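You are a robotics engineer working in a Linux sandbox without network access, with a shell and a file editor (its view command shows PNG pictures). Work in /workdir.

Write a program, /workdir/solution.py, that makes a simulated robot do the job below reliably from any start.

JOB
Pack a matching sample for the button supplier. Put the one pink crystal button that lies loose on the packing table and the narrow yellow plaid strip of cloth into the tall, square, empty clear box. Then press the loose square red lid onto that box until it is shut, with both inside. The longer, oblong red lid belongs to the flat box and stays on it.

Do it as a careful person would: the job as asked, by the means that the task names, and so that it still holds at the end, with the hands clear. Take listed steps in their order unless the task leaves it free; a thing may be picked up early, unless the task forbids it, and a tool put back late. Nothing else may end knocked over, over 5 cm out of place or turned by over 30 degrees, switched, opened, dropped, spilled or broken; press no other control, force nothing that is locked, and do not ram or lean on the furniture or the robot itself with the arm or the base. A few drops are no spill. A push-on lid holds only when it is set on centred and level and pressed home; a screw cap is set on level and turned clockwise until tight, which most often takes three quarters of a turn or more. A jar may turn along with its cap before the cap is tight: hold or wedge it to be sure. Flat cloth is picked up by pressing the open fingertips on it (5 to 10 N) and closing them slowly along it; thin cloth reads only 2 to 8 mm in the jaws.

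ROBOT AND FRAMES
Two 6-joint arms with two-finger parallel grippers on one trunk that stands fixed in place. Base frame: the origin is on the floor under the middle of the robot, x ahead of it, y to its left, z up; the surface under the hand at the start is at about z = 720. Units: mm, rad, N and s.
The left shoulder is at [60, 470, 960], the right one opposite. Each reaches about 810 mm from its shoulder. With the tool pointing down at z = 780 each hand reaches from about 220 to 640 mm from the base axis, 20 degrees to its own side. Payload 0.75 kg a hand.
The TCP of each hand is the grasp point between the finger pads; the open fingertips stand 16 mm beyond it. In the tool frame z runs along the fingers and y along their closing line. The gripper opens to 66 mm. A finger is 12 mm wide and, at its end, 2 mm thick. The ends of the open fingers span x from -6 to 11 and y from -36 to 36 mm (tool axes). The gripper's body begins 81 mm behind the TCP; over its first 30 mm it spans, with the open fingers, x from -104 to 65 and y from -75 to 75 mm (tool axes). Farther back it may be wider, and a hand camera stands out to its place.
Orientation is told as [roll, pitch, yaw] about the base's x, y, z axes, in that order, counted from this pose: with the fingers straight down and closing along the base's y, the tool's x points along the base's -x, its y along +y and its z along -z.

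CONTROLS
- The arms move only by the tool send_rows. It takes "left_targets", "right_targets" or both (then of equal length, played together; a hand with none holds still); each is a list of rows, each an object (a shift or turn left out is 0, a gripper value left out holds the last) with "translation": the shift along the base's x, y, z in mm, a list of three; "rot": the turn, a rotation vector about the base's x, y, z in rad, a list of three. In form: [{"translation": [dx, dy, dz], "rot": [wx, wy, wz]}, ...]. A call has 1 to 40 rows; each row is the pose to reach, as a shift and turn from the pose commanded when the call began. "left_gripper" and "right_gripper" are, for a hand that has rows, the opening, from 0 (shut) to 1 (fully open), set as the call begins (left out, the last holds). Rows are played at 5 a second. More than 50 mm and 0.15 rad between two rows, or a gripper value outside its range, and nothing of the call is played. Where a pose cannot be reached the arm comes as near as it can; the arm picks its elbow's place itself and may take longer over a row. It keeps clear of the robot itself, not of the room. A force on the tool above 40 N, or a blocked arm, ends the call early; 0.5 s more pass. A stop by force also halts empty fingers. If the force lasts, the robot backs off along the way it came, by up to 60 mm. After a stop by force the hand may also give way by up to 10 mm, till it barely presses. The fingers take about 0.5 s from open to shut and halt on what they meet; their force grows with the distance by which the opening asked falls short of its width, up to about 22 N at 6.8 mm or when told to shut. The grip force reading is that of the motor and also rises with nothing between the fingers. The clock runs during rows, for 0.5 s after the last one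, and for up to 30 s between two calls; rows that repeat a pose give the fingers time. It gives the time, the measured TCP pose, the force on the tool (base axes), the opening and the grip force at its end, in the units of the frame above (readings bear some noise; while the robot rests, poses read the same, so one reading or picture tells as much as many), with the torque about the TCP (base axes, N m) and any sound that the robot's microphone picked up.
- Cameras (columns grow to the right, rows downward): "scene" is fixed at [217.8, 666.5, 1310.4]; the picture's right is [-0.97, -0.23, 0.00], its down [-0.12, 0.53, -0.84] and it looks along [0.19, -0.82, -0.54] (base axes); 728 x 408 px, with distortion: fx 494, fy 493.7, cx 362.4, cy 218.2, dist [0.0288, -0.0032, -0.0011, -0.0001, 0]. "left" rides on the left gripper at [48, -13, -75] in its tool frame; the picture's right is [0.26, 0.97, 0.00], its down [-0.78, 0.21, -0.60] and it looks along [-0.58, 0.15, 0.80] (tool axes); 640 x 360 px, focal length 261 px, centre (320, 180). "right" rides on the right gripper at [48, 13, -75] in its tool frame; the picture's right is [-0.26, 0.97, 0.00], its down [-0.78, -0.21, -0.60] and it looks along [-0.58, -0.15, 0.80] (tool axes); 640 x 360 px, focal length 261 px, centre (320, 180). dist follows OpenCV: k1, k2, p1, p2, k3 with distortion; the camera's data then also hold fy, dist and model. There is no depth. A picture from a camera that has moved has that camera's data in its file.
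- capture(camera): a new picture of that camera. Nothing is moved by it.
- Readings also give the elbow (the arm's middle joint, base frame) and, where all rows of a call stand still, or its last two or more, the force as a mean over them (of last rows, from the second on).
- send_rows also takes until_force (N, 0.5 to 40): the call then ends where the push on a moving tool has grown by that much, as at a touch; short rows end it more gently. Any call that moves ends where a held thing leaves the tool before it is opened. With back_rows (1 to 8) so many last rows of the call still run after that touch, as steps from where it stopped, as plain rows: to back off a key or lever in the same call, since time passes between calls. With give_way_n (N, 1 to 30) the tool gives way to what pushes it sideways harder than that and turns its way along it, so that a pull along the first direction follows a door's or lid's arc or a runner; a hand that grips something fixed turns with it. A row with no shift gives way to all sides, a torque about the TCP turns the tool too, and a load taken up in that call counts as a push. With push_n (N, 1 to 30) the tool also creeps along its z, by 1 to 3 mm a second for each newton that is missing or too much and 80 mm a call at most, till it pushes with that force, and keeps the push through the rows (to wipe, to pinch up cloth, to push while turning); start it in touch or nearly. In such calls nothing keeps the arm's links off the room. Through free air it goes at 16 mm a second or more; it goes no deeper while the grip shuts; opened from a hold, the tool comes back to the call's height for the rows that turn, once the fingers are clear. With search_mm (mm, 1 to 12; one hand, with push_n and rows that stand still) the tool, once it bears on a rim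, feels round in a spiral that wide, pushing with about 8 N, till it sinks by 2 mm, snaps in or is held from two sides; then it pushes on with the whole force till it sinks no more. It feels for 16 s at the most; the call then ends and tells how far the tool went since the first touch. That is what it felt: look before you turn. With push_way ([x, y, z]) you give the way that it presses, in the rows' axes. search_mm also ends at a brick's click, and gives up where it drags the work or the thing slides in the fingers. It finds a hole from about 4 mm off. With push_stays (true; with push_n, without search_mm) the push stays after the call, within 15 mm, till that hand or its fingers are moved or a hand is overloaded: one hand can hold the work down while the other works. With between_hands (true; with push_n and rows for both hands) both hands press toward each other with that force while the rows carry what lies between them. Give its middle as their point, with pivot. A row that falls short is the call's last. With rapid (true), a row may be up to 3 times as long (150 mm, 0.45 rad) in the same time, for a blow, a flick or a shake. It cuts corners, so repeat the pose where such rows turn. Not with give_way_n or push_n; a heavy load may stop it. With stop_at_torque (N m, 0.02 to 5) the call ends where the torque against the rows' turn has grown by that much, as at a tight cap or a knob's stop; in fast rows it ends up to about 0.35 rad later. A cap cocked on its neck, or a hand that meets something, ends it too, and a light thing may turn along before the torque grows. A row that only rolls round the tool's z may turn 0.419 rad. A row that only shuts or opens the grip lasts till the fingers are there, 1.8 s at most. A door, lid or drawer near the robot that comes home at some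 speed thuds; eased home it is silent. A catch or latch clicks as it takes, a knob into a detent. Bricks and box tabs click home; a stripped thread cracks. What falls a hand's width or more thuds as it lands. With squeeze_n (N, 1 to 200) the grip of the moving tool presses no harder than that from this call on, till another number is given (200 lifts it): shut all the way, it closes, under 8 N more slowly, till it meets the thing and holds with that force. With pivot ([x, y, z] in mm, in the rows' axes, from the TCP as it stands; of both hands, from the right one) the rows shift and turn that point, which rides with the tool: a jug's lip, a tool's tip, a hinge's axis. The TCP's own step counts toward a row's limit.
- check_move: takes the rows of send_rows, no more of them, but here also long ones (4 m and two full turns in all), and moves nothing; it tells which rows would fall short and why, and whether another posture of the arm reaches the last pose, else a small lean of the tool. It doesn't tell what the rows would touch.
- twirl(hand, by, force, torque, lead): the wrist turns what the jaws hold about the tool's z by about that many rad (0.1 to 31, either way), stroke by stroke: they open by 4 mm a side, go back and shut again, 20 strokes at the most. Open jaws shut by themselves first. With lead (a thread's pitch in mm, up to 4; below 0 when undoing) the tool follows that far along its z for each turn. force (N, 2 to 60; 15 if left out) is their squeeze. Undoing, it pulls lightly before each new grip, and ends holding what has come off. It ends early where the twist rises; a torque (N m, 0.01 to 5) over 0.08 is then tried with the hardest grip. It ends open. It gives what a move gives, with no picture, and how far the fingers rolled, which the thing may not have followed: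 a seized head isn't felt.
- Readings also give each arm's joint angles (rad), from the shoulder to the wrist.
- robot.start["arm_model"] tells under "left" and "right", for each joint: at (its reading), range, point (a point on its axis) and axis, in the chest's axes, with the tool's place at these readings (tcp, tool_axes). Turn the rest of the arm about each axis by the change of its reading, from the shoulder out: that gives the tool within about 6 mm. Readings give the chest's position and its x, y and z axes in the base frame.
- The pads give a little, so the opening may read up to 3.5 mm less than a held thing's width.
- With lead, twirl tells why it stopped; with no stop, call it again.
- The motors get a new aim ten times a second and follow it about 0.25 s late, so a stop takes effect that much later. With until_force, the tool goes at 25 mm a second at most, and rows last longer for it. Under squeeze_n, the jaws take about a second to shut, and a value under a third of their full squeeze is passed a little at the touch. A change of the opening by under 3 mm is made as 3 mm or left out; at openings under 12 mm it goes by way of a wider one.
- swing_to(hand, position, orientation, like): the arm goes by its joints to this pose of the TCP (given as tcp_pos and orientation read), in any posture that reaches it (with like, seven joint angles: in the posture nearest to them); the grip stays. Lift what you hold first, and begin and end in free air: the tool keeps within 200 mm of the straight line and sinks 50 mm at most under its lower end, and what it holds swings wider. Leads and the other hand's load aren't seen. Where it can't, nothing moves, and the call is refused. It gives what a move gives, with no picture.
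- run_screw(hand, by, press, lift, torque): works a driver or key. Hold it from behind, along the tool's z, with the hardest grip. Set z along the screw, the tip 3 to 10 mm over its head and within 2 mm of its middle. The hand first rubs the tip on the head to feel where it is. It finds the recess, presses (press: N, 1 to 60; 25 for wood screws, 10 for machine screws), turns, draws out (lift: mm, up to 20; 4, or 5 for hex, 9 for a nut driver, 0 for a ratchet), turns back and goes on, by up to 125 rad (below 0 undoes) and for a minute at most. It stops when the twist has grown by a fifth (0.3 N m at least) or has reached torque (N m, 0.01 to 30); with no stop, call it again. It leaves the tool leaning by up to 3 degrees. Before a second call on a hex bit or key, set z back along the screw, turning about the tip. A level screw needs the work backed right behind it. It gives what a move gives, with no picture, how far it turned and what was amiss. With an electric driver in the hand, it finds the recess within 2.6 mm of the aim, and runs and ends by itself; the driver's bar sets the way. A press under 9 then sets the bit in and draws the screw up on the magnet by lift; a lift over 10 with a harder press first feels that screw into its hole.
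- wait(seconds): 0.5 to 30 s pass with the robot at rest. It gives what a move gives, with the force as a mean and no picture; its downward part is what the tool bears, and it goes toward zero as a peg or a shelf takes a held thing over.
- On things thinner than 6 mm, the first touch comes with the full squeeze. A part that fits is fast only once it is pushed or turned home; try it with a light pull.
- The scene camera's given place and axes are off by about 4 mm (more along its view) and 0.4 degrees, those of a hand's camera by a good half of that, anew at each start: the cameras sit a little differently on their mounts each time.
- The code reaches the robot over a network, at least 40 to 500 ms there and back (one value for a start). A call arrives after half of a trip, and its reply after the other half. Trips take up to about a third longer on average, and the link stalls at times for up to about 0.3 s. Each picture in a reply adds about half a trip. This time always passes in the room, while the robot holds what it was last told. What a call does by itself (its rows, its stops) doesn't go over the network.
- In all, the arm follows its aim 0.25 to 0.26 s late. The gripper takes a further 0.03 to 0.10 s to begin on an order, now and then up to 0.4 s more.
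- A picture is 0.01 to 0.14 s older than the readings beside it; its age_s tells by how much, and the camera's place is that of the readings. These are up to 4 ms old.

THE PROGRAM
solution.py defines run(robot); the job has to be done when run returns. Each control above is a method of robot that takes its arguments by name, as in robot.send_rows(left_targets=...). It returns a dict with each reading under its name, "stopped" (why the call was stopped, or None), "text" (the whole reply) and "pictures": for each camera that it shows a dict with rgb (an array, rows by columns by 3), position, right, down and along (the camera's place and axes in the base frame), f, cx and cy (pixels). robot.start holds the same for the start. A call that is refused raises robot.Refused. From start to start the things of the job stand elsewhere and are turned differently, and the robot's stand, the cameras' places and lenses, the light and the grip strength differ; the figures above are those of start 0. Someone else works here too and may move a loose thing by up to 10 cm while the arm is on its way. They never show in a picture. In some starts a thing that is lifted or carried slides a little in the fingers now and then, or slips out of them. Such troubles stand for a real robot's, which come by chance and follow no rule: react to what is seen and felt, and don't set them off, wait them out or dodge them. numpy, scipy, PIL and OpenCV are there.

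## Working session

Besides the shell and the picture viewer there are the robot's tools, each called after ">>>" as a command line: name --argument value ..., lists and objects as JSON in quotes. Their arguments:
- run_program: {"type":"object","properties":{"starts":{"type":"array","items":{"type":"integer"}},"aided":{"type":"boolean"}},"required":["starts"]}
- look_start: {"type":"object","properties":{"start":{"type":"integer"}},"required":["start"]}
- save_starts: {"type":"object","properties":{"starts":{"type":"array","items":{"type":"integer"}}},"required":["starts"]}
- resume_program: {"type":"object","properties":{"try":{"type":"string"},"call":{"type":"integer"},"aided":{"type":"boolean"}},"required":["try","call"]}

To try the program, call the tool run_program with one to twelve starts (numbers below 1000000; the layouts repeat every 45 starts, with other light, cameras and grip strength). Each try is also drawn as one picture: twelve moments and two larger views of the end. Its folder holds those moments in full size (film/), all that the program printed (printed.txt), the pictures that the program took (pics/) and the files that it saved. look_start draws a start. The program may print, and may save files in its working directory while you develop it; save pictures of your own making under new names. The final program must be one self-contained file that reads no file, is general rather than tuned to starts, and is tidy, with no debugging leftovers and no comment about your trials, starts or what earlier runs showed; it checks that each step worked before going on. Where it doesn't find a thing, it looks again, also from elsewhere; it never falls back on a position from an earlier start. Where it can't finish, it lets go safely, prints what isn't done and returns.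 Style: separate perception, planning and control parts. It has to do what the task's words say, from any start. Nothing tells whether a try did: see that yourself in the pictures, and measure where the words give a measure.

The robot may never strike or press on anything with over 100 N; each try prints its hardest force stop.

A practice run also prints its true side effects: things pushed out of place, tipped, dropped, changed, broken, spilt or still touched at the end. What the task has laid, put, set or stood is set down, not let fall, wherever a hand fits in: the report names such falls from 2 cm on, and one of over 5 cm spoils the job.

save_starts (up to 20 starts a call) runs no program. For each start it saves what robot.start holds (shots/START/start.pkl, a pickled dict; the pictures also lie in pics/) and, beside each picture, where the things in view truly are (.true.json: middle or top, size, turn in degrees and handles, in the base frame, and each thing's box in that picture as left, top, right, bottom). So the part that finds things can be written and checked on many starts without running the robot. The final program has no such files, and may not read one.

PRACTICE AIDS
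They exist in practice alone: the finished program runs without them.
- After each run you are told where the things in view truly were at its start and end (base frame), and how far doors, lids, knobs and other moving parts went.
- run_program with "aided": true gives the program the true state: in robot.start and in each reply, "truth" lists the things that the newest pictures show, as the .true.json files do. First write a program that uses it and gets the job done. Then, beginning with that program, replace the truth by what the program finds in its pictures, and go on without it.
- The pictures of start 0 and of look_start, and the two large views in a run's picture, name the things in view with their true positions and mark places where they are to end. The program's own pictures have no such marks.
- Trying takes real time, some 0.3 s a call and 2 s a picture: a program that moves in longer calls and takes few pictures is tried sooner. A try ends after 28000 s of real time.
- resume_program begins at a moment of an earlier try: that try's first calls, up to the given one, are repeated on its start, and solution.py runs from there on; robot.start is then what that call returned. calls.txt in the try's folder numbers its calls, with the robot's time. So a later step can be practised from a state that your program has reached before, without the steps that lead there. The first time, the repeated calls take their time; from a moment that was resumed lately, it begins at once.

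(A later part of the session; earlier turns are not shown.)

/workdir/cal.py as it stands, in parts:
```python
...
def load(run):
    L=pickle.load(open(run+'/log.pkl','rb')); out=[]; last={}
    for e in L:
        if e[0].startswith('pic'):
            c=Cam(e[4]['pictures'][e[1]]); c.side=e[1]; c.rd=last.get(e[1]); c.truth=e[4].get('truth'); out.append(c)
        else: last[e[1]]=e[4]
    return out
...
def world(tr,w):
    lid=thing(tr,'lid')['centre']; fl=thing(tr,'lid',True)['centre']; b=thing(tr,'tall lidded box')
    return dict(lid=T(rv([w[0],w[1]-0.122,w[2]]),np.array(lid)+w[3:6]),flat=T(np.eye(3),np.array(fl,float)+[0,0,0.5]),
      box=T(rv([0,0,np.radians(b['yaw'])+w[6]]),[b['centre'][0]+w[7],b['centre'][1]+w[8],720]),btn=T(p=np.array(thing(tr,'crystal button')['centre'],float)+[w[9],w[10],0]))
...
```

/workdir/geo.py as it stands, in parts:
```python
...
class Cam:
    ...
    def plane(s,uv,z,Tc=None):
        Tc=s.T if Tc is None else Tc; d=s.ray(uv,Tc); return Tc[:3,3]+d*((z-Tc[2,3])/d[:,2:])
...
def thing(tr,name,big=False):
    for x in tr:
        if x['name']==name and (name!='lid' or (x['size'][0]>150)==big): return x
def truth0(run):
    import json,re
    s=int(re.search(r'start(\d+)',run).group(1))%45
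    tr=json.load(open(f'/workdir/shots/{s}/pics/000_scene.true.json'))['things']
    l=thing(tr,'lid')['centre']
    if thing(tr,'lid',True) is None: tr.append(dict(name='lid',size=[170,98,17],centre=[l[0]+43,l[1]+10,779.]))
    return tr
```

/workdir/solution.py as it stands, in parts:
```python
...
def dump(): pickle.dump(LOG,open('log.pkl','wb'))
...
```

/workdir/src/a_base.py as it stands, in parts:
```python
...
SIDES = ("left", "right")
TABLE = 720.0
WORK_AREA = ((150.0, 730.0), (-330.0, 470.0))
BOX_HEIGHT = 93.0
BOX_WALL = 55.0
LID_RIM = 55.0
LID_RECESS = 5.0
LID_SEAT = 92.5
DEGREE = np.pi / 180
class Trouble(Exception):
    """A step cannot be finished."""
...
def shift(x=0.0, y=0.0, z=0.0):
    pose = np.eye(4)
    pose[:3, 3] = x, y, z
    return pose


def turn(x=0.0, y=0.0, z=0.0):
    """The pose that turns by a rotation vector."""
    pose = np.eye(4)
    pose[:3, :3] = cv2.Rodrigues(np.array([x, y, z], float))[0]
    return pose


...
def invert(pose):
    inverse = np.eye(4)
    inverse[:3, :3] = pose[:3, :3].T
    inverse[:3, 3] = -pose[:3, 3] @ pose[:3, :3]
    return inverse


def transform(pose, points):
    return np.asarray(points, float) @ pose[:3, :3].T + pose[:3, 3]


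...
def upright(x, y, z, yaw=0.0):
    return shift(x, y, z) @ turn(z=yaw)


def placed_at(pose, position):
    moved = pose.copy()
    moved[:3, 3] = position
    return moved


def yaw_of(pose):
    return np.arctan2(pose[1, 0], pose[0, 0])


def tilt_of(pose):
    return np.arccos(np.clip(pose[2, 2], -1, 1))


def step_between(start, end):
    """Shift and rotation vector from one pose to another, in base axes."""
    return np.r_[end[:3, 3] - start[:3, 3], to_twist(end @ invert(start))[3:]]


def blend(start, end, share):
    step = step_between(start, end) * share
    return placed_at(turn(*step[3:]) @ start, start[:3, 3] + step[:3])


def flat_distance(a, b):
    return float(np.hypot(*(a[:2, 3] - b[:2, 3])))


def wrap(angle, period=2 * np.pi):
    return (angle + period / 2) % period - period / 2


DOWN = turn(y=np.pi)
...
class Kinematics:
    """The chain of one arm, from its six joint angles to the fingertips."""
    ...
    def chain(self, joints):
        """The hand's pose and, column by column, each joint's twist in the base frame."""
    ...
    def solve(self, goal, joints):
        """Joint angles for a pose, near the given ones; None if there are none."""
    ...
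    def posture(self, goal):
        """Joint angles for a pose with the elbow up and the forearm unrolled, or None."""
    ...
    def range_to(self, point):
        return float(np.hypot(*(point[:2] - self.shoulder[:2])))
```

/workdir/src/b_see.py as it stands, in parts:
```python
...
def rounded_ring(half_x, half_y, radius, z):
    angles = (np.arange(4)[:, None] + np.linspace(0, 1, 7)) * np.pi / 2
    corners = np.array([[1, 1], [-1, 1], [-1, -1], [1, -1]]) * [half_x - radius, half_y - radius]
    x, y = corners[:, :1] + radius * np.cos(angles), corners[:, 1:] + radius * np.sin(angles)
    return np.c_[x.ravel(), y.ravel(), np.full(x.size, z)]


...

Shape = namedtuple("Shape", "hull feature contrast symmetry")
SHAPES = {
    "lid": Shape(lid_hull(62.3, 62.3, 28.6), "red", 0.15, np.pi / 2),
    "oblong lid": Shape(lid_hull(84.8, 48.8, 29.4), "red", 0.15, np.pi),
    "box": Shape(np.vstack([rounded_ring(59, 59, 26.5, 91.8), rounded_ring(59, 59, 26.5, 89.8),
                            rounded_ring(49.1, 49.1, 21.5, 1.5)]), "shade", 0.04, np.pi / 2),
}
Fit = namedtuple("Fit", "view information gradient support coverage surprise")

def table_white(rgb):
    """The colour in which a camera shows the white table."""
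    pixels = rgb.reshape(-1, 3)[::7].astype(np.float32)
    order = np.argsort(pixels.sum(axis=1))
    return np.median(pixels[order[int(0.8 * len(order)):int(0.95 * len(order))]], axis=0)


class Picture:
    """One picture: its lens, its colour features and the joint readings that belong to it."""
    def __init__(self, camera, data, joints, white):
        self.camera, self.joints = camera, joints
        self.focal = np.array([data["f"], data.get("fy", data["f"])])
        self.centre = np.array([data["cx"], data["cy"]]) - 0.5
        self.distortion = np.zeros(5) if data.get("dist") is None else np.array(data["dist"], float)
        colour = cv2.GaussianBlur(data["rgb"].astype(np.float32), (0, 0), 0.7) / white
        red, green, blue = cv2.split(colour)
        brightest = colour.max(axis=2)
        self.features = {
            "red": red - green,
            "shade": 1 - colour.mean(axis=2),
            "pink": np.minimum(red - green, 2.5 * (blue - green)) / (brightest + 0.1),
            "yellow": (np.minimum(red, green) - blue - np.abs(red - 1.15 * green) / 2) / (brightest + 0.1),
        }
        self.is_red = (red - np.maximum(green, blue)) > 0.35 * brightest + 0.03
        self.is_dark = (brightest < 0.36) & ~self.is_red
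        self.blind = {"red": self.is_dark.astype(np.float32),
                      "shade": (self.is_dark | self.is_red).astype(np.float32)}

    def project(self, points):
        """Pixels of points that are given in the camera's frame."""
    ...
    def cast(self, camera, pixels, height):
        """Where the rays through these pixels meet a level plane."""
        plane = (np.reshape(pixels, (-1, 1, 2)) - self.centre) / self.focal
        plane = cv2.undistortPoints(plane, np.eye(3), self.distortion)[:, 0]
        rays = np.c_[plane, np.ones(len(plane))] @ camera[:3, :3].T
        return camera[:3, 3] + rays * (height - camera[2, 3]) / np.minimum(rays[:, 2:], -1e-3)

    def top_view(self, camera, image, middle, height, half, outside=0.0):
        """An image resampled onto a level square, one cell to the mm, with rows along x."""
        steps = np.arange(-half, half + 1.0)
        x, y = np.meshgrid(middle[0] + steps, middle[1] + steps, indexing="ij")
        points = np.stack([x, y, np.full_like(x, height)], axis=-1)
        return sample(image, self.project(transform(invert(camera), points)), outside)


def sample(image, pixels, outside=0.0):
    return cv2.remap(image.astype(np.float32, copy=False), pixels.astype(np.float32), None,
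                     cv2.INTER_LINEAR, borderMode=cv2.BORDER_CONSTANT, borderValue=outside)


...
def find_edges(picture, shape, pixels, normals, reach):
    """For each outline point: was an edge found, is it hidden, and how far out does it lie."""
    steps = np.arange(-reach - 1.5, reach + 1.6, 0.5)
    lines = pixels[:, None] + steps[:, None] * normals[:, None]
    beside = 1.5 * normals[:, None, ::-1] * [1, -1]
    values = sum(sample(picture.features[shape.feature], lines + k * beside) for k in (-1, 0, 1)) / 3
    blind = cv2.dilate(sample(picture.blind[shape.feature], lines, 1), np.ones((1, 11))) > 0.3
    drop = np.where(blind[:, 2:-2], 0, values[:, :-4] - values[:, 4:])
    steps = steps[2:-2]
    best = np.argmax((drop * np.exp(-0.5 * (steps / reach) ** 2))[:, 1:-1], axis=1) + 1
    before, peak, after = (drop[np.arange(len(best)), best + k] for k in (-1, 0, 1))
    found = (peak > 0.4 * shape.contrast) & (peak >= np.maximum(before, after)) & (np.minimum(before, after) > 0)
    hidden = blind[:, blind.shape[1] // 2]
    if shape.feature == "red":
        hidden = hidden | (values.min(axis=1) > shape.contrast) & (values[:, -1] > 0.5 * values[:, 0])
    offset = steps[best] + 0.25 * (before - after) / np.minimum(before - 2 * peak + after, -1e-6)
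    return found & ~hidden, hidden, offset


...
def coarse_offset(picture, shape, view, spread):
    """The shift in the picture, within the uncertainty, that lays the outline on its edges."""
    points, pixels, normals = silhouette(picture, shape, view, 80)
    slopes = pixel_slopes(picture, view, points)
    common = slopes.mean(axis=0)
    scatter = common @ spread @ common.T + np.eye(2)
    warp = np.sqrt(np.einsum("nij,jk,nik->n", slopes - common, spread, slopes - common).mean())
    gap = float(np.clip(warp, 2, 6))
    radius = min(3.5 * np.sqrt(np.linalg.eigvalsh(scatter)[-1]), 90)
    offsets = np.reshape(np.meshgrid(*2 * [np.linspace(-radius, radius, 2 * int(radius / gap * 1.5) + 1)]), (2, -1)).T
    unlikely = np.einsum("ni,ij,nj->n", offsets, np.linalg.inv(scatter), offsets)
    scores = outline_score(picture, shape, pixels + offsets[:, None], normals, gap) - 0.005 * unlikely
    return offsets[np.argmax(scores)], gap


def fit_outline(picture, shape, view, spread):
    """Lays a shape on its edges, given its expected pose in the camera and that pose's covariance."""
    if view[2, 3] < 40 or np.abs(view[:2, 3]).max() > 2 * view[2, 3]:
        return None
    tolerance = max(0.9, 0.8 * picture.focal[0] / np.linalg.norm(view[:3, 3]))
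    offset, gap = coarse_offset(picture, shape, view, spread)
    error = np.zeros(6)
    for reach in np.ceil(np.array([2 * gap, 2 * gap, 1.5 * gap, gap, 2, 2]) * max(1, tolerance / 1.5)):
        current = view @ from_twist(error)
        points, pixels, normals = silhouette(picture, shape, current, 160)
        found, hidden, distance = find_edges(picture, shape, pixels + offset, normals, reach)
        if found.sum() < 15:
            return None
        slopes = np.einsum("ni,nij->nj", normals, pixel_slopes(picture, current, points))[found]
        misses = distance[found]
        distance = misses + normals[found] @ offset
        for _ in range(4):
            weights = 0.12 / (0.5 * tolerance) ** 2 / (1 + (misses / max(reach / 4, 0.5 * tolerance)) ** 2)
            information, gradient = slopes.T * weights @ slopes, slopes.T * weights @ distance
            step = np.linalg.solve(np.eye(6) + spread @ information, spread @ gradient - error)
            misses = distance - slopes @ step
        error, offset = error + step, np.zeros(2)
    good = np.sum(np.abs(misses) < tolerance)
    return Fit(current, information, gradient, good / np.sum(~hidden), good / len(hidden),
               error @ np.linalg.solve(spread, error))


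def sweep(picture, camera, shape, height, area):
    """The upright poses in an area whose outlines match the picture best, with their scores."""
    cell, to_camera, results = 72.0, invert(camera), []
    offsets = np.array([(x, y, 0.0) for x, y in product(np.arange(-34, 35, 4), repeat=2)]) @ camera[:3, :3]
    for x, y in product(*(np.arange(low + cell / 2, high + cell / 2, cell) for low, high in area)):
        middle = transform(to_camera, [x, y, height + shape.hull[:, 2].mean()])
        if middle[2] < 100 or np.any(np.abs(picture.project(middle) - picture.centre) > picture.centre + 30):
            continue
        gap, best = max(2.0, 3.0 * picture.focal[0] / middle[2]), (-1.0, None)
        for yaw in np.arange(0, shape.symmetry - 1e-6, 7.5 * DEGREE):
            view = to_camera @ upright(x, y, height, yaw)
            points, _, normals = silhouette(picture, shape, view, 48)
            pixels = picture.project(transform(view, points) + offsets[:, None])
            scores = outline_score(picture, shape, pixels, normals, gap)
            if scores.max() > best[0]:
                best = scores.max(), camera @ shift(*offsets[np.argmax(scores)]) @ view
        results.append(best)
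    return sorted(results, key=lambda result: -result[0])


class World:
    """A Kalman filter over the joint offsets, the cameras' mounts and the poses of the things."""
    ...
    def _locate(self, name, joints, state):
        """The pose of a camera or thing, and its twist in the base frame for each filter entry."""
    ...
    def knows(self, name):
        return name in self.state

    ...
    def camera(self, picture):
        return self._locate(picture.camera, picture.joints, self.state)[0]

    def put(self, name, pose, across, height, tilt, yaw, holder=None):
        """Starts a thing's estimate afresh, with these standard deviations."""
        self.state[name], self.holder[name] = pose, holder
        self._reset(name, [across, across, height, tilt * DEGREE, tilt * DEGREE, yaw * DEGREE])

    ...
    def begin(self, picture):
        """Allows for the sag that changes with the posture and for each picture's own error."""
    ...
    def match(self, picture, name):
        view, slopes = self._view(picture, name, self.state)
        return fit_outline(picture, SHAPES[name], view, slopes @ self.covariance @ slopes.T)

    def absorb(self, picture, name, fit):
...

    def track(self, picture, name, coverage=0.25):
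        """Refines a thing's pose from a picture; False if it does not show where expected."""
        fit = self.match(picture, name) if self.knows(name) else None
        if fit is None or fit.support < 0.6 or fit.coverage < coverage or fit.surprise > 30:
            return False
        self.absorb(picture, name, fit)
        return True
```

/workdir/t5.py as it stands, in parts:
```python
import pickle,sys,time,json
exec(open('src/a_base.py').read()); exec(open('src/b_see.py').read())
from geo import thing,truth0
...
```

View /workdir/v/a.png

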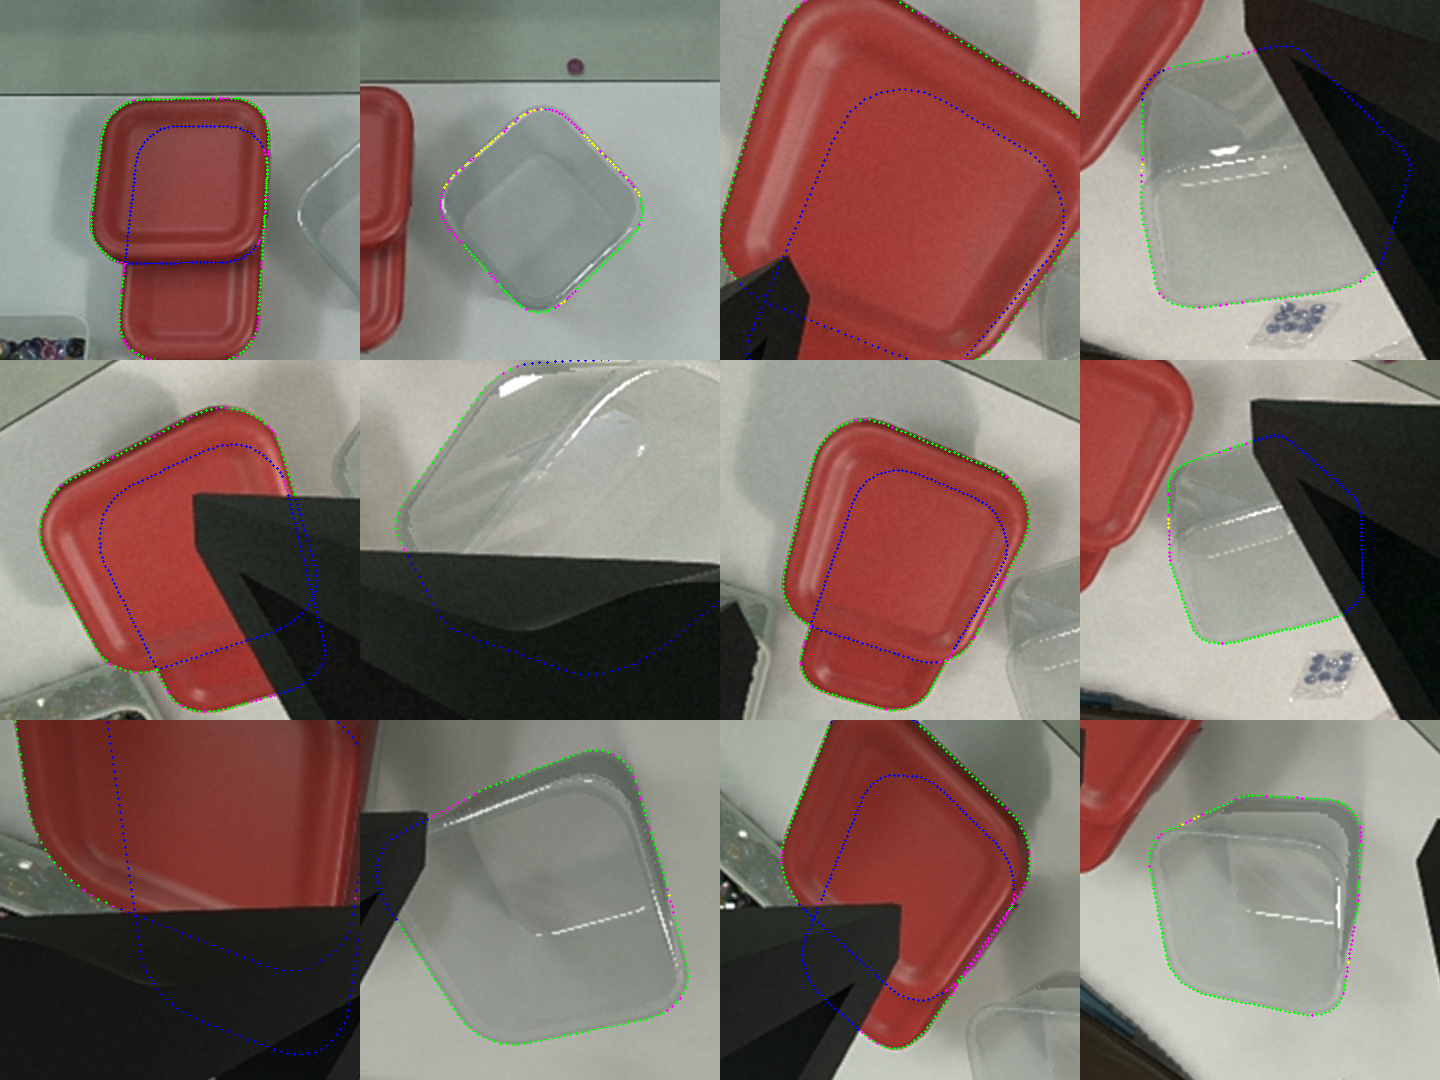

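```bash
cd /workdir && python3 - <<'EOF'
s=open('src/b_see.py').read()
old=s[s.index("    steps = steps[2:-2]\n"):s.index("    hidden = blind[:, blind.shape[1] // 2]")]
new='''    steps, before, peak, after = steps[3:-3], drop[:, :-2], drop[:, 1:-1], drop[:, 2:]
    is_peak = (peak > 0.4 * shape.contrast) & (peak >= np.maximum(before, after)) & (np.minimum(before, after) > 0)
    best = np.argmax(is_peak * np.sqrt(np.abs(peak)) * np.exp(-0.5 * (steps / reach) ** 2), axis=1)
    found, before, peak, after = (table[np.arange(len(best)), best] for table in (is_peak, before, peak, after))
'''
open('src/b_see.py','w').write(s.replace(old,new))
EOF
python3 t5.py 007_start18 5; python3 t5.py 007_start19 5
cat > t6.py <<'EOF'
import pickle,sys,time,json
exec(open('src/a_base.py').read()); exec(open('src/b_see.py').read())
from geo import thing,truth0
np.set_printoptions(suppress=True,precision=2,linewidth=200)
for s in range(0,45):
    st=pickle.load(open(f'shots/{s}/start.pkl','rb')); tr=truth0(f'start{s}')
    ch={k:Kinematics(st,k) for k in SIDES}; jq=lambda r:{k:np.array(r[k+'_joint angles'])[Kinematics.JOINTS] for k in SIDES}
    W=World(st,ch,jq(st)); d=st['pictures']['scene']; p=Picture('scene',d,jq(st),table_white(d['rgb'])); o=[]
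    for nm,h,t in (('lid',791,thing(tr,'lid')),('box',720,thing(tr,'tall lidded box'))):
        r=sweep(p,W.camera(p),SHAPES[nm],h,WORK_AREA); e=[np.hypot(*(b[:2,3]-t['centre'][:2])) for a,b in r]
        good=max([a for (a,b),x in zip(r,e) if x<22],default=0); bad=max([a for (a,b),x in zip(r,e) if x>60],default=0)
        o.append(f'{nm} {good:.2f} {bad:.2f} e{e[0]:.0f}{" !!" if e[0]>25 else ""}')
    print(s,*o,end=' | ' if s%2==0 else '\n')
EOF
python3 t6.py
```

```text
{'left': array([172., 173., 164.], dtype=float32), 'right': array([189., 191., 180.], dtype=float32), 'scene': array([162., 172., 168.], dtype=float32)}
lid [(0.85, array([ 404., -172.]), 0), (0.35, array([ 440., -176.]), 0), (0.12, array([ 504., -188.]), 60)] 0.8960821628570557
oblong lid [(0.72, array([ 448., -164.]), 0), (0.66, array([ 424., -164.]), 0), (0.37, array([ 428., -188.]), 0)] 2.6864051818847656
box [(0.8, array([440., -16.]), 45), (0.6, array([432., -52.]), 45), (0.52, array([ 480., -152.]), 0)] 3.5683672428131104
s +0.98/0.76/1 +0.98/0.61/0 !0.40/0.40/4  [440. -16.] [ 402.5 -175.3  787.3] 3.61
r +0.93/0.76/2 +0.92/0.50/2 +0.60/0.42/1 [-0.22  0.13  0.33 -3.38  1.12  1.49] [436.6 -16.5] [ 403.2 -175.5  787.2] 0.04
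r +0.98/0.66/9 +0.93/0.33/4 +0.82/0.25/4 [ 0.44 -0.34  0.74 -3.31  2.66  2.25] [425.5 -24.7] [ 393.1 -183.1  789. ] 0.04
r +0.84/0.62/1 +0.75/0.42/1 +0.87/0.65/3 [ 0.29 -0.36  0.59 -3.18  2.88  2.19] [424.7 -25.6] [ 392.4 -184.   789.1] 0.03
r +0.99/0.64/4 +0.88/0.35/1 +0.79/0.46/0 [ 0.25 -0.13  0.31 -3.06  3.1   2.18] [423.4 -27.2] [ 391.2 -185.5  789.4] 0.03
r +1.00/0.72/2 +0.73/0.37/1 +0.74/0.51/1 [ 0.17  0.13 -0.31 -3.03  3.59  2.02] [423.  -27.4] [ 391.1 -185.3  790. ] 0.03
l !0.50/0.28/5 +0.99/0.51/0 +0.74/0.70/6 [ 0.55 -0.13  0.26  0.77 -1.7   1.93] [425.7 -29.2] [ 393.1 -187.   789.9] 0.07
l +0.80/0.51/1 +0.82/0.28/1 +0.85/0.85/1 [ 0.46 -0.27  0.65  0.78 -1.68  1.72] [425.7 -29.1] [ 392.8 -186.9  790.3] 0.03
l -- +1.00/0.49/0 +0.75/0.71/1 [ 0.46 -0.27  0.69  0.82 -1.75  1.67] [425.9 -29.1] [ 392.9 -186.9  790.2] 0.03
l +0.79/0.51/2 +0.94/0.46/0 +0.88/0.71/1 [ 0.32 -0.28  0.61  0.89 -1.7   1.44] [426.3 -29.2] [ 393.1 -186.9  790.2] 0.03
l !1.00/0.23/0 +1.00/0.42/1 +0.78/0.75/0 [ 0.33 -0.29  0.7   0.86 -1.72  1.46] [426.3 -29. ] [ 393.  -186.7  790.2] 0.03
{'name': 'tall lidded box', 'centre': [429.0, -23.0, 766.0], 'size': [117.0, 117.0, 93.0], 'yaw': 42.0, 'tilt': 0, 'foot_top_z': [720.0, 813.0], 'box': [322, 281, 424, 384]} 41.80067931256476 [ 1.43 -6.87 -0.21] [ 436.51 -175.33  779.59]
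[ 46.15 -13.45 -75.49] [1.12 1.12 1.58]
[ 45.42  10.8  -73.92] [1.05 1.2  1.31]
{'left': array([203., 195., 179.], dtype=float32), 'right': array([164., 158., 145.], dtype=float32), 'scene': array([166., 168., 161.], dtype=float32)}
lid [(0.94, array([ 408., -128.]), 0), (0.48, array([ 468., -132.]), 82), (0.15, array([ 420., -112.]), 30)] 1.2422163486480713
oblong lid [(0.7, array([ 452., -116.]), 0), (0.66, array([ 432., -116.]), 0), (0.46, array([ 428., -112.]), 0)] 3.7304694652557373
box [(0.96, array([432.,  80.]), 8), (0.8, array([488., 464.]), 8), (0.78, array([524., 448.]), 0)] 4.88792085647583
s +0.98/0.78/1 +0.87/0.53/0 +0.97/0.97/2  [427.3  78.2] [ 408.1 -130.3  783.3] 4.92
r +0.89/0.64/5 +0.96/0.47/3 +0.86/0.64/5 [ 0.91  0.46 -0.38 -3.48 -0.94 -3.34] [424.7  79.8] [ 405.2 -129.7  787.5] 0.04
r +0.99/0.82/1 +0.94/0.31/0 !0.62/0.22/1 [ 0.76  0.15  0.16 -3.44 -1.17 -3.55] [424.8  78.9] [ 405.3 -130.6  788.7] 0.03
r +0.81/0.56/0 +0.73/0.40/0 +0.85/0.69/2 [ 0.68  0.27 -0.12 -3.34 -0.74 -3.6 ] [423.7  78.3] [ 404.4 -131.5  789.2] 0.03
r +0.99/0.71/3 +0.95/0.26/1 +0.88/0.66/1 [ 0.64  0.39 -0.32 -3.29 -0.51 -3.61] [422.5  76.5] [ 403.3 -133.3  789.4] 0.03
r +0.85/0.65/2 !0.60/0.22/0 +0.72/0.51/1 [ 0.47  0.37 -0.41 -3.23 -0.43 -3.83] [422.5  76. ] [ 403.5 -133.8  789.6] 0.03
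l !0.57/0.21/8 +0.99/0.49/2 +0.92/0.88/7 [-0.92  1.26 -0.99 -1.13  2.81 -4.28] [416.7  79.4] [ 399.3 -130.5  789.7] 0.06
l +0.99/0.57/1 !0.47/0.11/0 +0.93/0.80/1 [-0.63  1.31 -1.14 -1.02  2.88 -3.86] [415.9  79.4] [ 399.  -130.5  789.8] 0.03
l -- +0.99/0.48/2 +0.94/0.94/1 [-0.63  1.23 -0.92 -1.02  2.97 -3.83] [415.2  80. ] [ 398.4 -129.9  789.8] 0.03
l +0.83/0.46/2 +0.83/0.34/1 +0.89/0.74/4 [-0.72  0.68 -0.26 -0.82  2.84 -3.75] [413.  82.] [ 396.6 -127.9  789.7] 0.03
l -- +1.00/0.34/0 +0.97/0.85/1 [-0.71  0.73 -0.39 -0.79  2.88 -3.73] [412.8  81.8] [ 396.6 -128.1  789.7] 0.02
{'name': 'tall lidded box', 'centre': [415.0, 79.0, 766.0], 'size': [117.0, 117.0, 93.0], 'yaw': 100.0, 'tilt': 0, 'foot_top_z': [720.0, 813.0], 'box': [399, 182, 487, 270]} 10.800865497936034 [ 1.49 -6.75  0.57] [ 439.46 -116.18  779.21]
[ 48.23 -12.4  -76.51] [1.08 1.25 1.45]
[ 47.87  12.33 -74.85] [1.01 1.22 1.26]Traceback (most recent call last):
  File "/workdir/t6.py", line 10, in <module>
    r=sweep(p,W.camera(p),SHAPES[nm],h,WORK_AREA); e=[np.hypot(*(b[:2,3]-t['centre'][:2])) for a,b in r]
                                                                 ~^^^^^^
TypeError: 'NoneType' object is not subscriptable
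```

```bash
cd /workdir && python3 - <<'EOF'
s=open('src/b_see.py').read()
s=s.replace('''        results.append(best)
    return''','''        if best[0] > 0.4:
            results.append(best)
    return''')
s=s.replace('''        self.blind = {"red"''','''        self.is_plain = (brightest - colour.min(axis=2) < 0.17 * brightest) & (brightest > 0.42)
        self.blind = {"red"''')
s=s.replace('"view information gradient support coverage surprise"','"view information gradient support coverage surprise searched"')
s=s.replace("    return offsets[np.argmax(scores)], gap\n","    return offsets[np.argmax(scores)], gap, radius\n")
s=s.replace("    offset, gap = coarse_offset(","    offset, gap, radius = coarse_offset(")
s=s.replace("error @ np.linalg.solve(spread, error))","error @ np.linalg.solve(spread, error), radius > 20 * tolerance)")
s=s.replace('''def sweep(picture, camera, shape, height, area):
    """The upright poses in an area whose''','''def sweep(picture, camera, shape, height):
    """The upright poses on the table whose''').replace("for low, high in area)","for low, high in WORK_AREA)")
s=s[:s.index("    def track(self")]+'''    def track(self, picture, name):
        """Refines a thing's pose from a picture; False if it does not show where expected."""
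        fit = self.match(picture, name) if self.knows(name) else None
        if fit is None or fit.surprise > 30:
            return False
        if fit.support < (0.7 if fit.searched else 0.6) or fit.coverage < (0.45 if fit.searched else 0.25):
            return False
        self.absorb(picture, name, fit)
        return True

    def candidates(self, picture, name):
        """Rough poses, best first, at which a thing may stand in a picture."""
        camera, shape = self.camera(picture), SHAPES[name]
        found = [result for height in shape.heights for result in sweep(picture, camera, shape, height)]
        found = [pose for _, pose in sorted(found, key=lambda result: -result[0])[:12]]
        return [pose for pose in found if name != "box" or looks_empty(picture, camera, pose)][:5]

    def assume(self, name, pose):
        """Starts a thing's estimate from a rough pose, keeping to the side that was called its front."""
        if self.knows(name) and not self.holder[name]:
            step = SHAPES[name].symmetry
            pose = pose @ turn(z=step * round((yaw_of(self.pose(name)) - yaw_of(pose)) / step))
        self.put(name, pose, 15, *SHAPES[name].freedom, 6)

    def find(self, picture, name):
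        """Searches a whole picture for a thing and starts its estimate anew; False if it is not there."""
        saved = dict(self.state), dict(self.holder), self.covariance
        best = 0.45, None
        for pose in self.candidates(picture, name):
            self.covariance = saved[2].copy()
            self.assume(name, pose)
            fit = self.match(picture, name)
            if fit is not None and fit.support > 0.68 and fit.surprise < 30 and fit.coverage > best[0]:
                best = fit.coverage, pose, fit
        self.state, self.holder, self.covariance = saved
        if best[1] is None:
            return False
        self.assume(name, best[1])
        self.absorb(picture, name, self.match(picture, name))
        return True


def looks_empty(picture, camera, box):
    """Tells the box from the clear tubs that are full of buttons."""
    steps = np.linspace(-42, 42, 22)
    floor = np.array([[(x, y, z) for x, y in product(steps, steps)] for z in (5.0, 50.0)])
    pixels = picture.project(transform(invert(camera) @ box, floor))
    packed = (picture.features["yellow"] > 0.1) | (picture.features["pink"] > 0.1)
    counted = sample(~(picture.is_dark | picture.is_red | packed), pixels) > 0.9
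    shade = picture.features["shade"]
    smooth = picture.is_plain & (np.abs(shade - cv2.blur(shade, (7, 7))) < 0.04)
    return counted.any() and sample(smooth, pixels)[counted].mean() > 0.6


def coloured_patches(picture, camera, mask, height):
    """The middle and area of each patch of a mask that lies in the work area, on a level plane."""
    for contour in cv2.findContours(mask.astype(np.uint8), cv2.RETR_EXTERNAL, cv2.CHAIN_APPROX_NONE)[0]:
        if len(contour) < 6:
            continue
        outline = picture.cast(camera, cv2.convexHull(contour).astype(float), height)
        moments = cv2.moments(outline[:, :2].astype(np.float32))
        if moments["m00"] > 1:
            middle = np.array([moments["m10"] / moments["m00"], moments["m01"] / moments["m00"], height])
            if all(low < value < high for value, (low, high) in zip(middle, WORK_AREA)):
                yield middle, moments["m00"]


def find_button(picture, camera, height=TABLE + 2.6):
    """The middle of the pink button that lies by itself, or None."""
    pink, best = picture.features["pink"] > 0.13, (0.75, None)
    ignored = picture.is_dark | picture.is_red | (picture.features["yellow"] > 0.1)
    radius = np.hypot(*np.mgrid[-40:41, -40:41])
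    for middle, area in coloured_patches(picture, camera, pink, height):
        if 55 < area < 300:
            plain, counted = (picture.top_view(camera, mask, middle, height, 40) for mask in (picture.is_plain, ~ignored))
            around = (radius > 11) & (radius < 40) & (counted > 0.9)
            score = plain[around].mean() - 0.1 * abs(np.log(area / 150)) if around.sum() > 1200 else 0
            if score > best[0]:
                best = score, middle
    return best[1]


Strip = namedtuple("Strip", "middle points depth")


def find_strip(picture, camera, height=TABLE + 1):
    """The yellow plaid strip: its middle, its points, and a map of their distance from its edge."""
    yellow = picture.features["yellow"] > 0.2
    joined = cv2.morphologyEx(yellow.astype(np.uint8), cv2.MORPH_CLOSE, np.ones((5, 5)))
    disc, half, best = cv2.getStructuringElement(cv2.MORPH_ELLIPSE, (13, 13)), 85, (200, None)
    for middle, area in coloured_patches(picture, camera, joined, height):
        if not 120 < area < 7000:
            continue
        cloth, plain = (picture.top_view(camera, mask, middle, height, half, 0) > 0.5 for mask in (yellow, picture.is_plain))
        cloth = cv2.morphologyEx(cloth.astype(np.uint8), cv2.MORPH_CLOSE, disc) & ~plain
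        labels = cv2.connectedComponents(cv2.dilate(cloth, disc))[1] * cloth
        if not labels.any():
            continue
        cloth = (labels == np.bincount(labels[labels > 0]).argmax()).astype(np.uint8)
        around = cv2.dilate(cloth, disc, iterations=3) > cv2.dilate(cloth, disc)
        if best[0] < cloth.sum() < 3000 and plain[around].mean() > 0.4:
            cells = np.argwhere(cloth)[::5]
            points = np.c_[cells - half, np.zeros(len(cells))] + middle
            best = cloth.sum(), Strip(middle, points, cv2.distanceTransform(cloth, cv2.DIST_L2, 5))
    return best[1]


'''
s=s.replace('Shape = namedtuple("Shape", "hull feature contrast symmetry")','Shape = namedtuple("Shape", "hull feature contrast symmetry heights freedom")')
s=s.replace('''"red", 0.15, np.pi / 2),''','''"red", 0.15, np.pi / 2, TABLE + np.array([9, 40, 70, 96]), (14, 8)),''')
s=s.replace('''"red", 0.15, np.pi),''','''"red", 0.15, np.pi, [TABLE + 59.5], (1, 0.3)),''')
s=s.replace('''"shade", 0.04, np.pi / 2),''','''"shade", 0.04, np.pi / 2, [TABLE], (0.3, 0.1)),''')
open('src/b_see.py','w').write(s)
EOF
cat > src/c_plan.py <<'EOF'
# ======================================================================================
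# Planning
# ======================================================================================

Prism = namedtuple("Prism", "pose half_x half_y radius top")
PLATFORM = Prism(shift(-328), 500, 900, 1, 835)
LONGEST_STRETCH = 577.0
TRAVEL_HEIGHT = TABLE + 135
AIM = np.array([0.0, -0.27, 0.963])


def outline_distance(prism, points):
    """How far points lie outside a prism's outline, seen from above."""
    local = np.abs(transform(invert(prism.pose), points)[..., :2])
    beyond = local - [prism.half_x - prism.radius, prism.half_y - prism.radius]
    return np.linalg.norm(np.maximum(beyond, 0), axis=-1) + np.minimum(beyond.max(axis=-1), 0) - prism.radius


def hand_points(opening):
    """Points on the fingers, the rail and the cameras, in the hand's frame."""
    sections = ((0, -5, 5, 2), (-16, -10, 9, 8), (-40, -19, 17, 15), (-66, -30, 26, 25), (-96, -26, 20, 26))
    points = [(x, sign * (opening / 2 + y), z) for z, back, front, thick in sections
              for x, y, sign in product((back, front), (0, thick), (1, -1))]
    points += product((-35, 25), (-76, -38, 0, 38, 76), (-96, -116))
    points += product((40, 62), (-25, 0, 25), (-89, -110))
    points += product((-116, -90, -60), (-22, 22), (-113, -156))
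    return np.array(points, float)


def hand_pose(position, yaw, lean=0.0, toward=0.0):
    """Fingers down and turned by yaw, then leant so that they point a little toward a bearing."""
    return shift(*position) @ turn(lean * np.sin(toward), -lean * np.cos(toward)) @ turn(z=yaw) @ DOWN


def backed_off(pose, distance):
    return pose @ shift(z=-distance)


def edge_grip(edge, flip, out, height, lean=0.0, along=0.0):
    """The hand astride one of the four edges of a square thing, in that thing's frame."""
    return turn(z=edge * np.pi / 2) @ shift(along, out, height) @ turn(y=-lean) @ turn(z=flip * np.pi) @ DOWN


def box_prism(box):
    return Prism(box, 62, 62, 27, TABLE + BOX_HEIGHT + 8)


class Planner:
    """Chooses hand poses and the box's path from the estimates; it moves nothing."""

    def __init__(self, chains, world):
        self.chains, self.world = chains, world

    def obstacles(self, *names):
        sizes = {"box": (60, 60, 26, BOX_HEIGHT), "lid": (63, 63, 28, 17), "oblong lid": (86, 50, 29, 10)}
        prisms = []
        for name in names or sizes:
            if self.world.knows(name) and not self.world.holder[name]:
                pose, (*outline, height) = self.world.pose(name), sizes[name]
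                prisms.append(Prism(upright(*pose[:3, 3], yaw_of(pose)), *outline, pose[2, 3] + height))
        return prisms

    def clearance(self, pose, opening, obstacles):
        points = transform(pose, hand_points(opening))
        return min(np.maximum(outline_distance(prism, points), points[:, 2] - prism.top).min()
                   for prism in [PLATFORM, *obstacles])

    def may_fit(self, side, pose, opening, obstacles, margin):
        return 200 < self.chains[side].stretch(pose) < LONGEST_STRETCH and self.clearance(pose, opening, obstacles) > margin

    def fits(self, side, pose, opening=66, obstacles=(), margin=5):
        return self.may_fit(side, pose, opening, obstacles, margin) and self.chains[side].posture(pose) is not None

    def nearer_side(self, point):
        return min(SIDES, key=lambda side: self.chains[side].range_to(point))

    def parking(self, side):
        sign = np.sign(self.chains[side].shoulder[1])
        return hand_pose([290, 400 * sign, 1000], 0.0)

    def eased(self, side, pose):
        """The pose, leant outward as little as brings it into reach."""
        bearing = self.chains[side].bearing(pose[:3, 3])
        for lean in np.arange(0, 50, 4) * DEGREE:
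            leant = placed_at(turn(lean * np.sin(bearing), -lean * np.cos(bearing)) @ pose, pose[:3, 3])
            if self.chains[side].stretch(leant) < LONGEST_STRETCH:
                break
        return leant

    def _aimed(self, side, target, distance, attitude):
        mount = self.world.pose(side)
        return placed_at(attitude, target - attitude[:3, :3] @ transform(mount, AIM * distance))

    def viewpoint(self, side, target, distance=300, roll=0.0, sway=0.0):
        """A pose from which the hand's camera sees a point clear of the fingers, or None."""
        bearing = self.chains[side].bearing(target)
        for lean, share, farther in product(np.arange(0, 50, 8) * DEGREE, (1, 0.6, 0), (0, 50)):
            attitude = turn(sway * np.cos(bearing), sway * np.sin(bearing)) @ hand_pose(
                [0, 0, 0], bearing + share * roll, lean, bearing)
            pose = self._aimed(side, target, distance + farther, attitude)
            if pose[2, 3] > TRAVEL_HEIGHT - 10 and self.fits(side, pose, 66, self.obstacles(), 25):
                return pose
        return None

    def lookout(self, side, box):
        """A viewpoint on the box that leaves the other hand room to work over it, or None."""
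        target = box[:3, 3] + [0, 0, 75]
        inward = -np.sign(self.chains[side].shoulder[1]) * np.pi / 2
        room = [Prism(box, 185, 185, 185, 2000)]
        for distance, lean, share in product((390, 440, 490), np.array([24, 32, 40]) * DEGREE, (0.3, 0.7, 1, 0)):
            toward = inward + share * (self.chains[side].bearing(target) - inward)
            pose = self._aimed(side, target, distance, hand_pose([0, 0, 0], toward, lean, toward))
            if pose[2, 3] > TRAVEL_HEIGHT and self.fits(side, pose, 66, room, 5):
                return pose
        return None

    def _first_grasp(self, options, opening):
        """Of (cost, side, pose) options at the table, the cheapest that the hand can take."""
        obstacles = self.obstacles()
        for margin, (_, side, pose) in product((14, 6), sorted(options, key=lambda option: option[0])):
            if all(self.fits(side, backed_off(pose, back), opening, obstacles, margin) for back in (0, 45)):
                return side, pose
        return None, None

    def _leans(self, side, point):
        """(lean, bearing) pairs: upright, or leant outward, toward the robot or away from the box."""
        bearings = [self.chains[side].bearing(point), np.pi]
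        if self.world.knows("box"):
            bearings.append(np.arctan2(*(self.world.pose("box")[:2, 3] - point[:2])[::-1]))
        return [(0.0, 0.0), *product(np.array([10, 18, 26, 34, 42]) * DEGREE, bearings)]

    def button_grasp(self, button, strip, opening):
        options = []
        for side in SIDES:
            bearing = self.chains[side].bearing(button)
            for (lean, toward), yaw in product(self._leans(side, button), np.arange(-12, 12) * 15 * DEGREE):
                pose = hand_pose(button, yaw, lean, toward)
                if abs(pose[2, 1]) > 0.06:
                    continue
                pose = pose @ shift(x=np.clip(7 * pose[2, 0], -3, 3))
                pose[2, 3] = TABLE + 5 * abs(pose[2, 0])
                cost = lean / DEGREE + 4 * abs(wrap(yaw - bearing)) + 0.05 * self.chains[side].range_to(button)
                if strip is not None:
                    local = np.abs(transform(invert(pose), strip.points))
                    cost += 2 * np.sum((local[:, 0] < 7) & (local[:, 1] < opening / 2 + 5))
                options.append((cost, side, pose))
        return self._first_grasp(options, opening)

    def strip_grasp(self, strip, opening):
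        """Both fingertips on the cloth, closing along it, where it will hang shortest."""
        half = len(strip.depth) // 2
        spots = strip.points[:, :2] - strip.middle[:2] + half
        hang = np.linalg.norm(spots[:, None] - spots, axis=2).max(axis=1)
        steps = np.linspace(-1, 1, 9)[:, None] * (opening / 2 + 2)
        options = []
        for yaw in np.arange(-24, 24) * 7.5 * DEGREE:
            lines = spots[:, None] + steps * [-np.sin(yaw), np.cos(yaw)]
            depth = np.minimum(sample(strip.depth, lines[..., ::-1]), 6)
            merit = depth.min(axis=1) + depth.mean(axis=1) - 0.15 * hang
            spot = strip.points[np.argmax(merit)]
            for side, lean in product(SIDES, np.array([0, 10, -10, 20, -20, 32, -32]) * DEGREE):
                pose = hand_pose([*spot[:2], TABLE + 5 * abs(np.sin(lean))], yaw, lean, yaw)
                roll = wrap(yaw - self.chains[side].bearing(spot))
                cost = -8 * merit.max() + abs(lean) / DEGREE + 3 * abs(roll) + 0.05 * self.chains[side].range_to(spot)
                options.append((cost, side, pose))
        return self._first_grasp(options, opening)

    def release_pose(self, side, box, hand, height, offset):
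        """The upright hand inside the box, turned as little as may be from how it is, or None."""
        bearing = self.chains[side].bearing(box[:3, 3])
        wanted = bearing + np.clip(wrap(yaw_of(hand @ invert(DOWN)) - bearing), -1.2, 1.2)
        yaws = yaw_of(box) + np.arange(8) * np.pi / 4
        for yaw in sorted(yaws, key=lambda yaw: abs(wrap(yaw - wanted))):
            pose = hand_pose([*box[:2, 3], TABLE + height], yaw) @ shift(*offset)
            if self.fits(side, pose, 36, self.obstacles("lid", "oblong lid")):
                return pose
        return None

    def box_route(self, box, cost, obstacles, loose):
        """Poses along a free path to the spot of least cost; cost(x, y) is infinite where unfit."""
        cells = np.stack(np.meshgrid(np.arange(240, 730, 5.0), np.arange(-220, 330, 5.0), indexing="ij"), axis=-1)
        cells = np.concatenate([cells, np.zeros_like(cells[..., :1])], axis=-1)
        attitude = turn(z=yaw_of(box))
        rim = transform(attitude, rounded_ring(62, 62, 27, 0))[::2]
        room = np.full(cells.shape[:2], 500.0)
        for prism in obstacles:
            room = np.minimum(room, outline_distance(prism, cells[..., None, :] + rim).min(axis=-1))
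        space = room.copy()
        if len(loose):
            gaps = outline_distance(box_prism(attitude), loose - cells[..., None, :]).min(axis=-1)
            room, space = np.minimum(room, gaps + 5), np.minimum(space, gaps - 25)

        def least_room(starts, ends):
            lines = starts[:, None] + np.linspace(0, 1, 40)[:, None] * (ends - starts)[:, None]
            return sample(room, (lines[..., 1::-1] - cells[0, 0, 1::-1]) / 5).min(axis=1)

        start = box[None, :3, 3] * [1, 1, 0]
        needed = min(10.0, least_room(start, start)[0] - 1)
        spots = cells.reshape(-1, 3)
        costs = cost(spots) + 8 * np.maximum(14 - space.ravel(), 0) + np.where(room.ravel() > 2, 0, np.inf)
        corners = np.vstack([start, cells[::5, ::5].reshape(-1, 3)])
        corners = corners[least_room(np.broadcast_to(start, corners.shape), corners) > needed]
        for index in np.argsort(costs)[:300]:
            goal = spots[index]
            free = corners[least_room(corners, np.broadcast_to(goal, corners.shape)) > min(needed, room.flat[index] - 1)]
            if np.isfinite(costs[index]) and len(free):
                corner = free[np.argmin(np.linalg.norm(free - start, axis=1) * 1.01 + np.linalg.norm(free - goal, axis=1))]
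                legs = [np.linspace(a, b, int(np.linalg.norm(b - a) / 12) + 2)[1:] for a, b in ((start[0], corner), (corner, goal))]
                return [placed_at(box, [x, y, TABLE]) for x, y, _ in np.vstack([start, *legs])]
        return None

    def slide_grip(self, route, height, opening, obstacles):
        """The arm and edge grip that slide the box farthest along a route, and the part they cover."""
        travelled = np.cumsum([0] + [flat_distance(a, b) for a, b in zip(route, route[1:])])
        styles = [(lean * DEGREE, 0) for lean in (0, 18, -18, 28, -28, 36, -36)]
        styles += [(sign * 45 * DEGREE, -sign * along) for sign, along in product((1, -1), (0, 15))]
        options = []
        for side, edge, flip, (lean, along) in product(SIDES, range(4), range(2), styles):
            grip = edge_grip(edge, flip, BOX_WALL, height(lean), lean, along)
            count = 0
            while count < len(route) and self.may_fit(side, route[count] @ grip, opening, obstacles, 8):
                count += 1
            if count > 1:
                stretch = max(self.chains[side].stretch(route[k] @ grip) for k in (0, count - 1))
                merit = travelled[count - 1] + 40 * (count == len(route)) - 30 * lean ** 2 - 0.2 * max(stretch - 540, 0)
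                options.append((merit - 2 * (flip != (lean < 0)), side, grip, count))
        for _, side, grip, count in sorted(options, key=lambda option: -option[0]):
            ends = [backed_off(route[k] @ grip, back) for k, back in product((0, count - 1), (0, 45))]
            postures = [self.chains[side].posture(pose) for pose in ends]
            if all(joints is not None for joints in postures) and np.ptp([joints[5] for joints in postures]) < 2:
                return side, grip, route[:count]
        return None, None, None

    def lid_path(self, side, box, lid_in_hand):
        """Hand poses that hook the tilted lid over a corner of the box, draw it across and level it."""
        to_hand = invert(lid_in_hand)
        bearing = self.chains[side].bearing(box[:3, 3])
        options = []
        for quarter, corner in product(range(4), product((1, -1), repeat=2)):
            low = np.array([*corner, 0]) / np.sqrt(2)
            if low @ to_hand[:3, 3] < 15:
                continue
            frame = box @ turn(z=quarter * np.pi / 2)
            stages = ((13, 132, 11), (13, 107, 11), (-9, 107, 11), (-13, 101, 6), (-17, 95, 1), (-19, 91, 0))
            lids = [frame @ shift(*(low * out + [0, 0, z])) @ turn(*np.cross([0, 0, tilt * DEGREE], low))
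                    for out, z, tilt in stages]
            outward = -(frame[:3, :3] @ low)[:2] @ [np.cos(bearing), np.sin(bearing)]
            stretch = self.chains[side].stretch(lids[-1] @ to_hand)
            options.append((0.02 * max(stretch - 520, 0) - outward, [lid @ to_hand for lid in lids]))
        for _, poses in sorted(options, key=lambda option: option[0]):
            if all(self.fits(side, poses[k], 22) for k in (0, 1, -1)):
                return poses
        return None

    def lid_grip(self, side, lid, box, opening):
        """The rim grip that is best backed from below and also serves to set the lid on, or None."""
        under = [prism for prism in self.obstacles("oblong lid", "box")
                 if outline_distance(prism, lid[:3, 3]) < 0 and prism.top > lid[2, 3] - 30]
        options = []
        for edge, flip in product(range(4), range(2)):
            grip = edge_grip(edge, flip, LID_RIM, LID_RECESS)
            pressed = transform(lid, grip[:3, 3] * 0.8)
            backing = min([max(outline_distance(prism, pressed), -10) for prism in under], default=0)
            joints = self.chains[side].posture(lid @ grip)
            if joints is not None and all(self.fits(side, backed_off(lid @ grip, back), opening,
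                                                    self.obstacles("oblong lid", "box"), -1 if under else 6) for back in (0, 45)):
                path = self.lid_path(side, box, invert(grip))
                if path is not None:
                    options.append((backing + abs(self.chains[side].posture(path[0])[5] - joints[5]), grip))
        return min(options, key=lambda option: option[0])[1] if options else None

    def free_spot(self, side, hand, load):
        """A hand pose near the given one that sets a load, given in the hand's frame, on the bare table."""
        options = []
        for x, y in product(np.arange(280, 520, 20), np.arange(-300, 320, 20)):
            pose = upright(x, y, TABLE, yaw_of(hand @ load)) @ invert(load)
            if all(outline_distance(prism, [x, y, TABLE]) > 85 for prism in self.obstacles()):
                options.append((flat_distance(pose, hand), side, pose))
        return self._first_grasp(options, 33)[1]


EOF
cat > src/d_act.py <<'EOF'
# ======================================================================================
# Control
# ======================================================================================

class Mishap(Trouble):
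    """Something went wrong that another try may put right."""


class Link:
    """The line to the robot: keeps the newest readings and what has been heard."""

    def __init__(self, robot):
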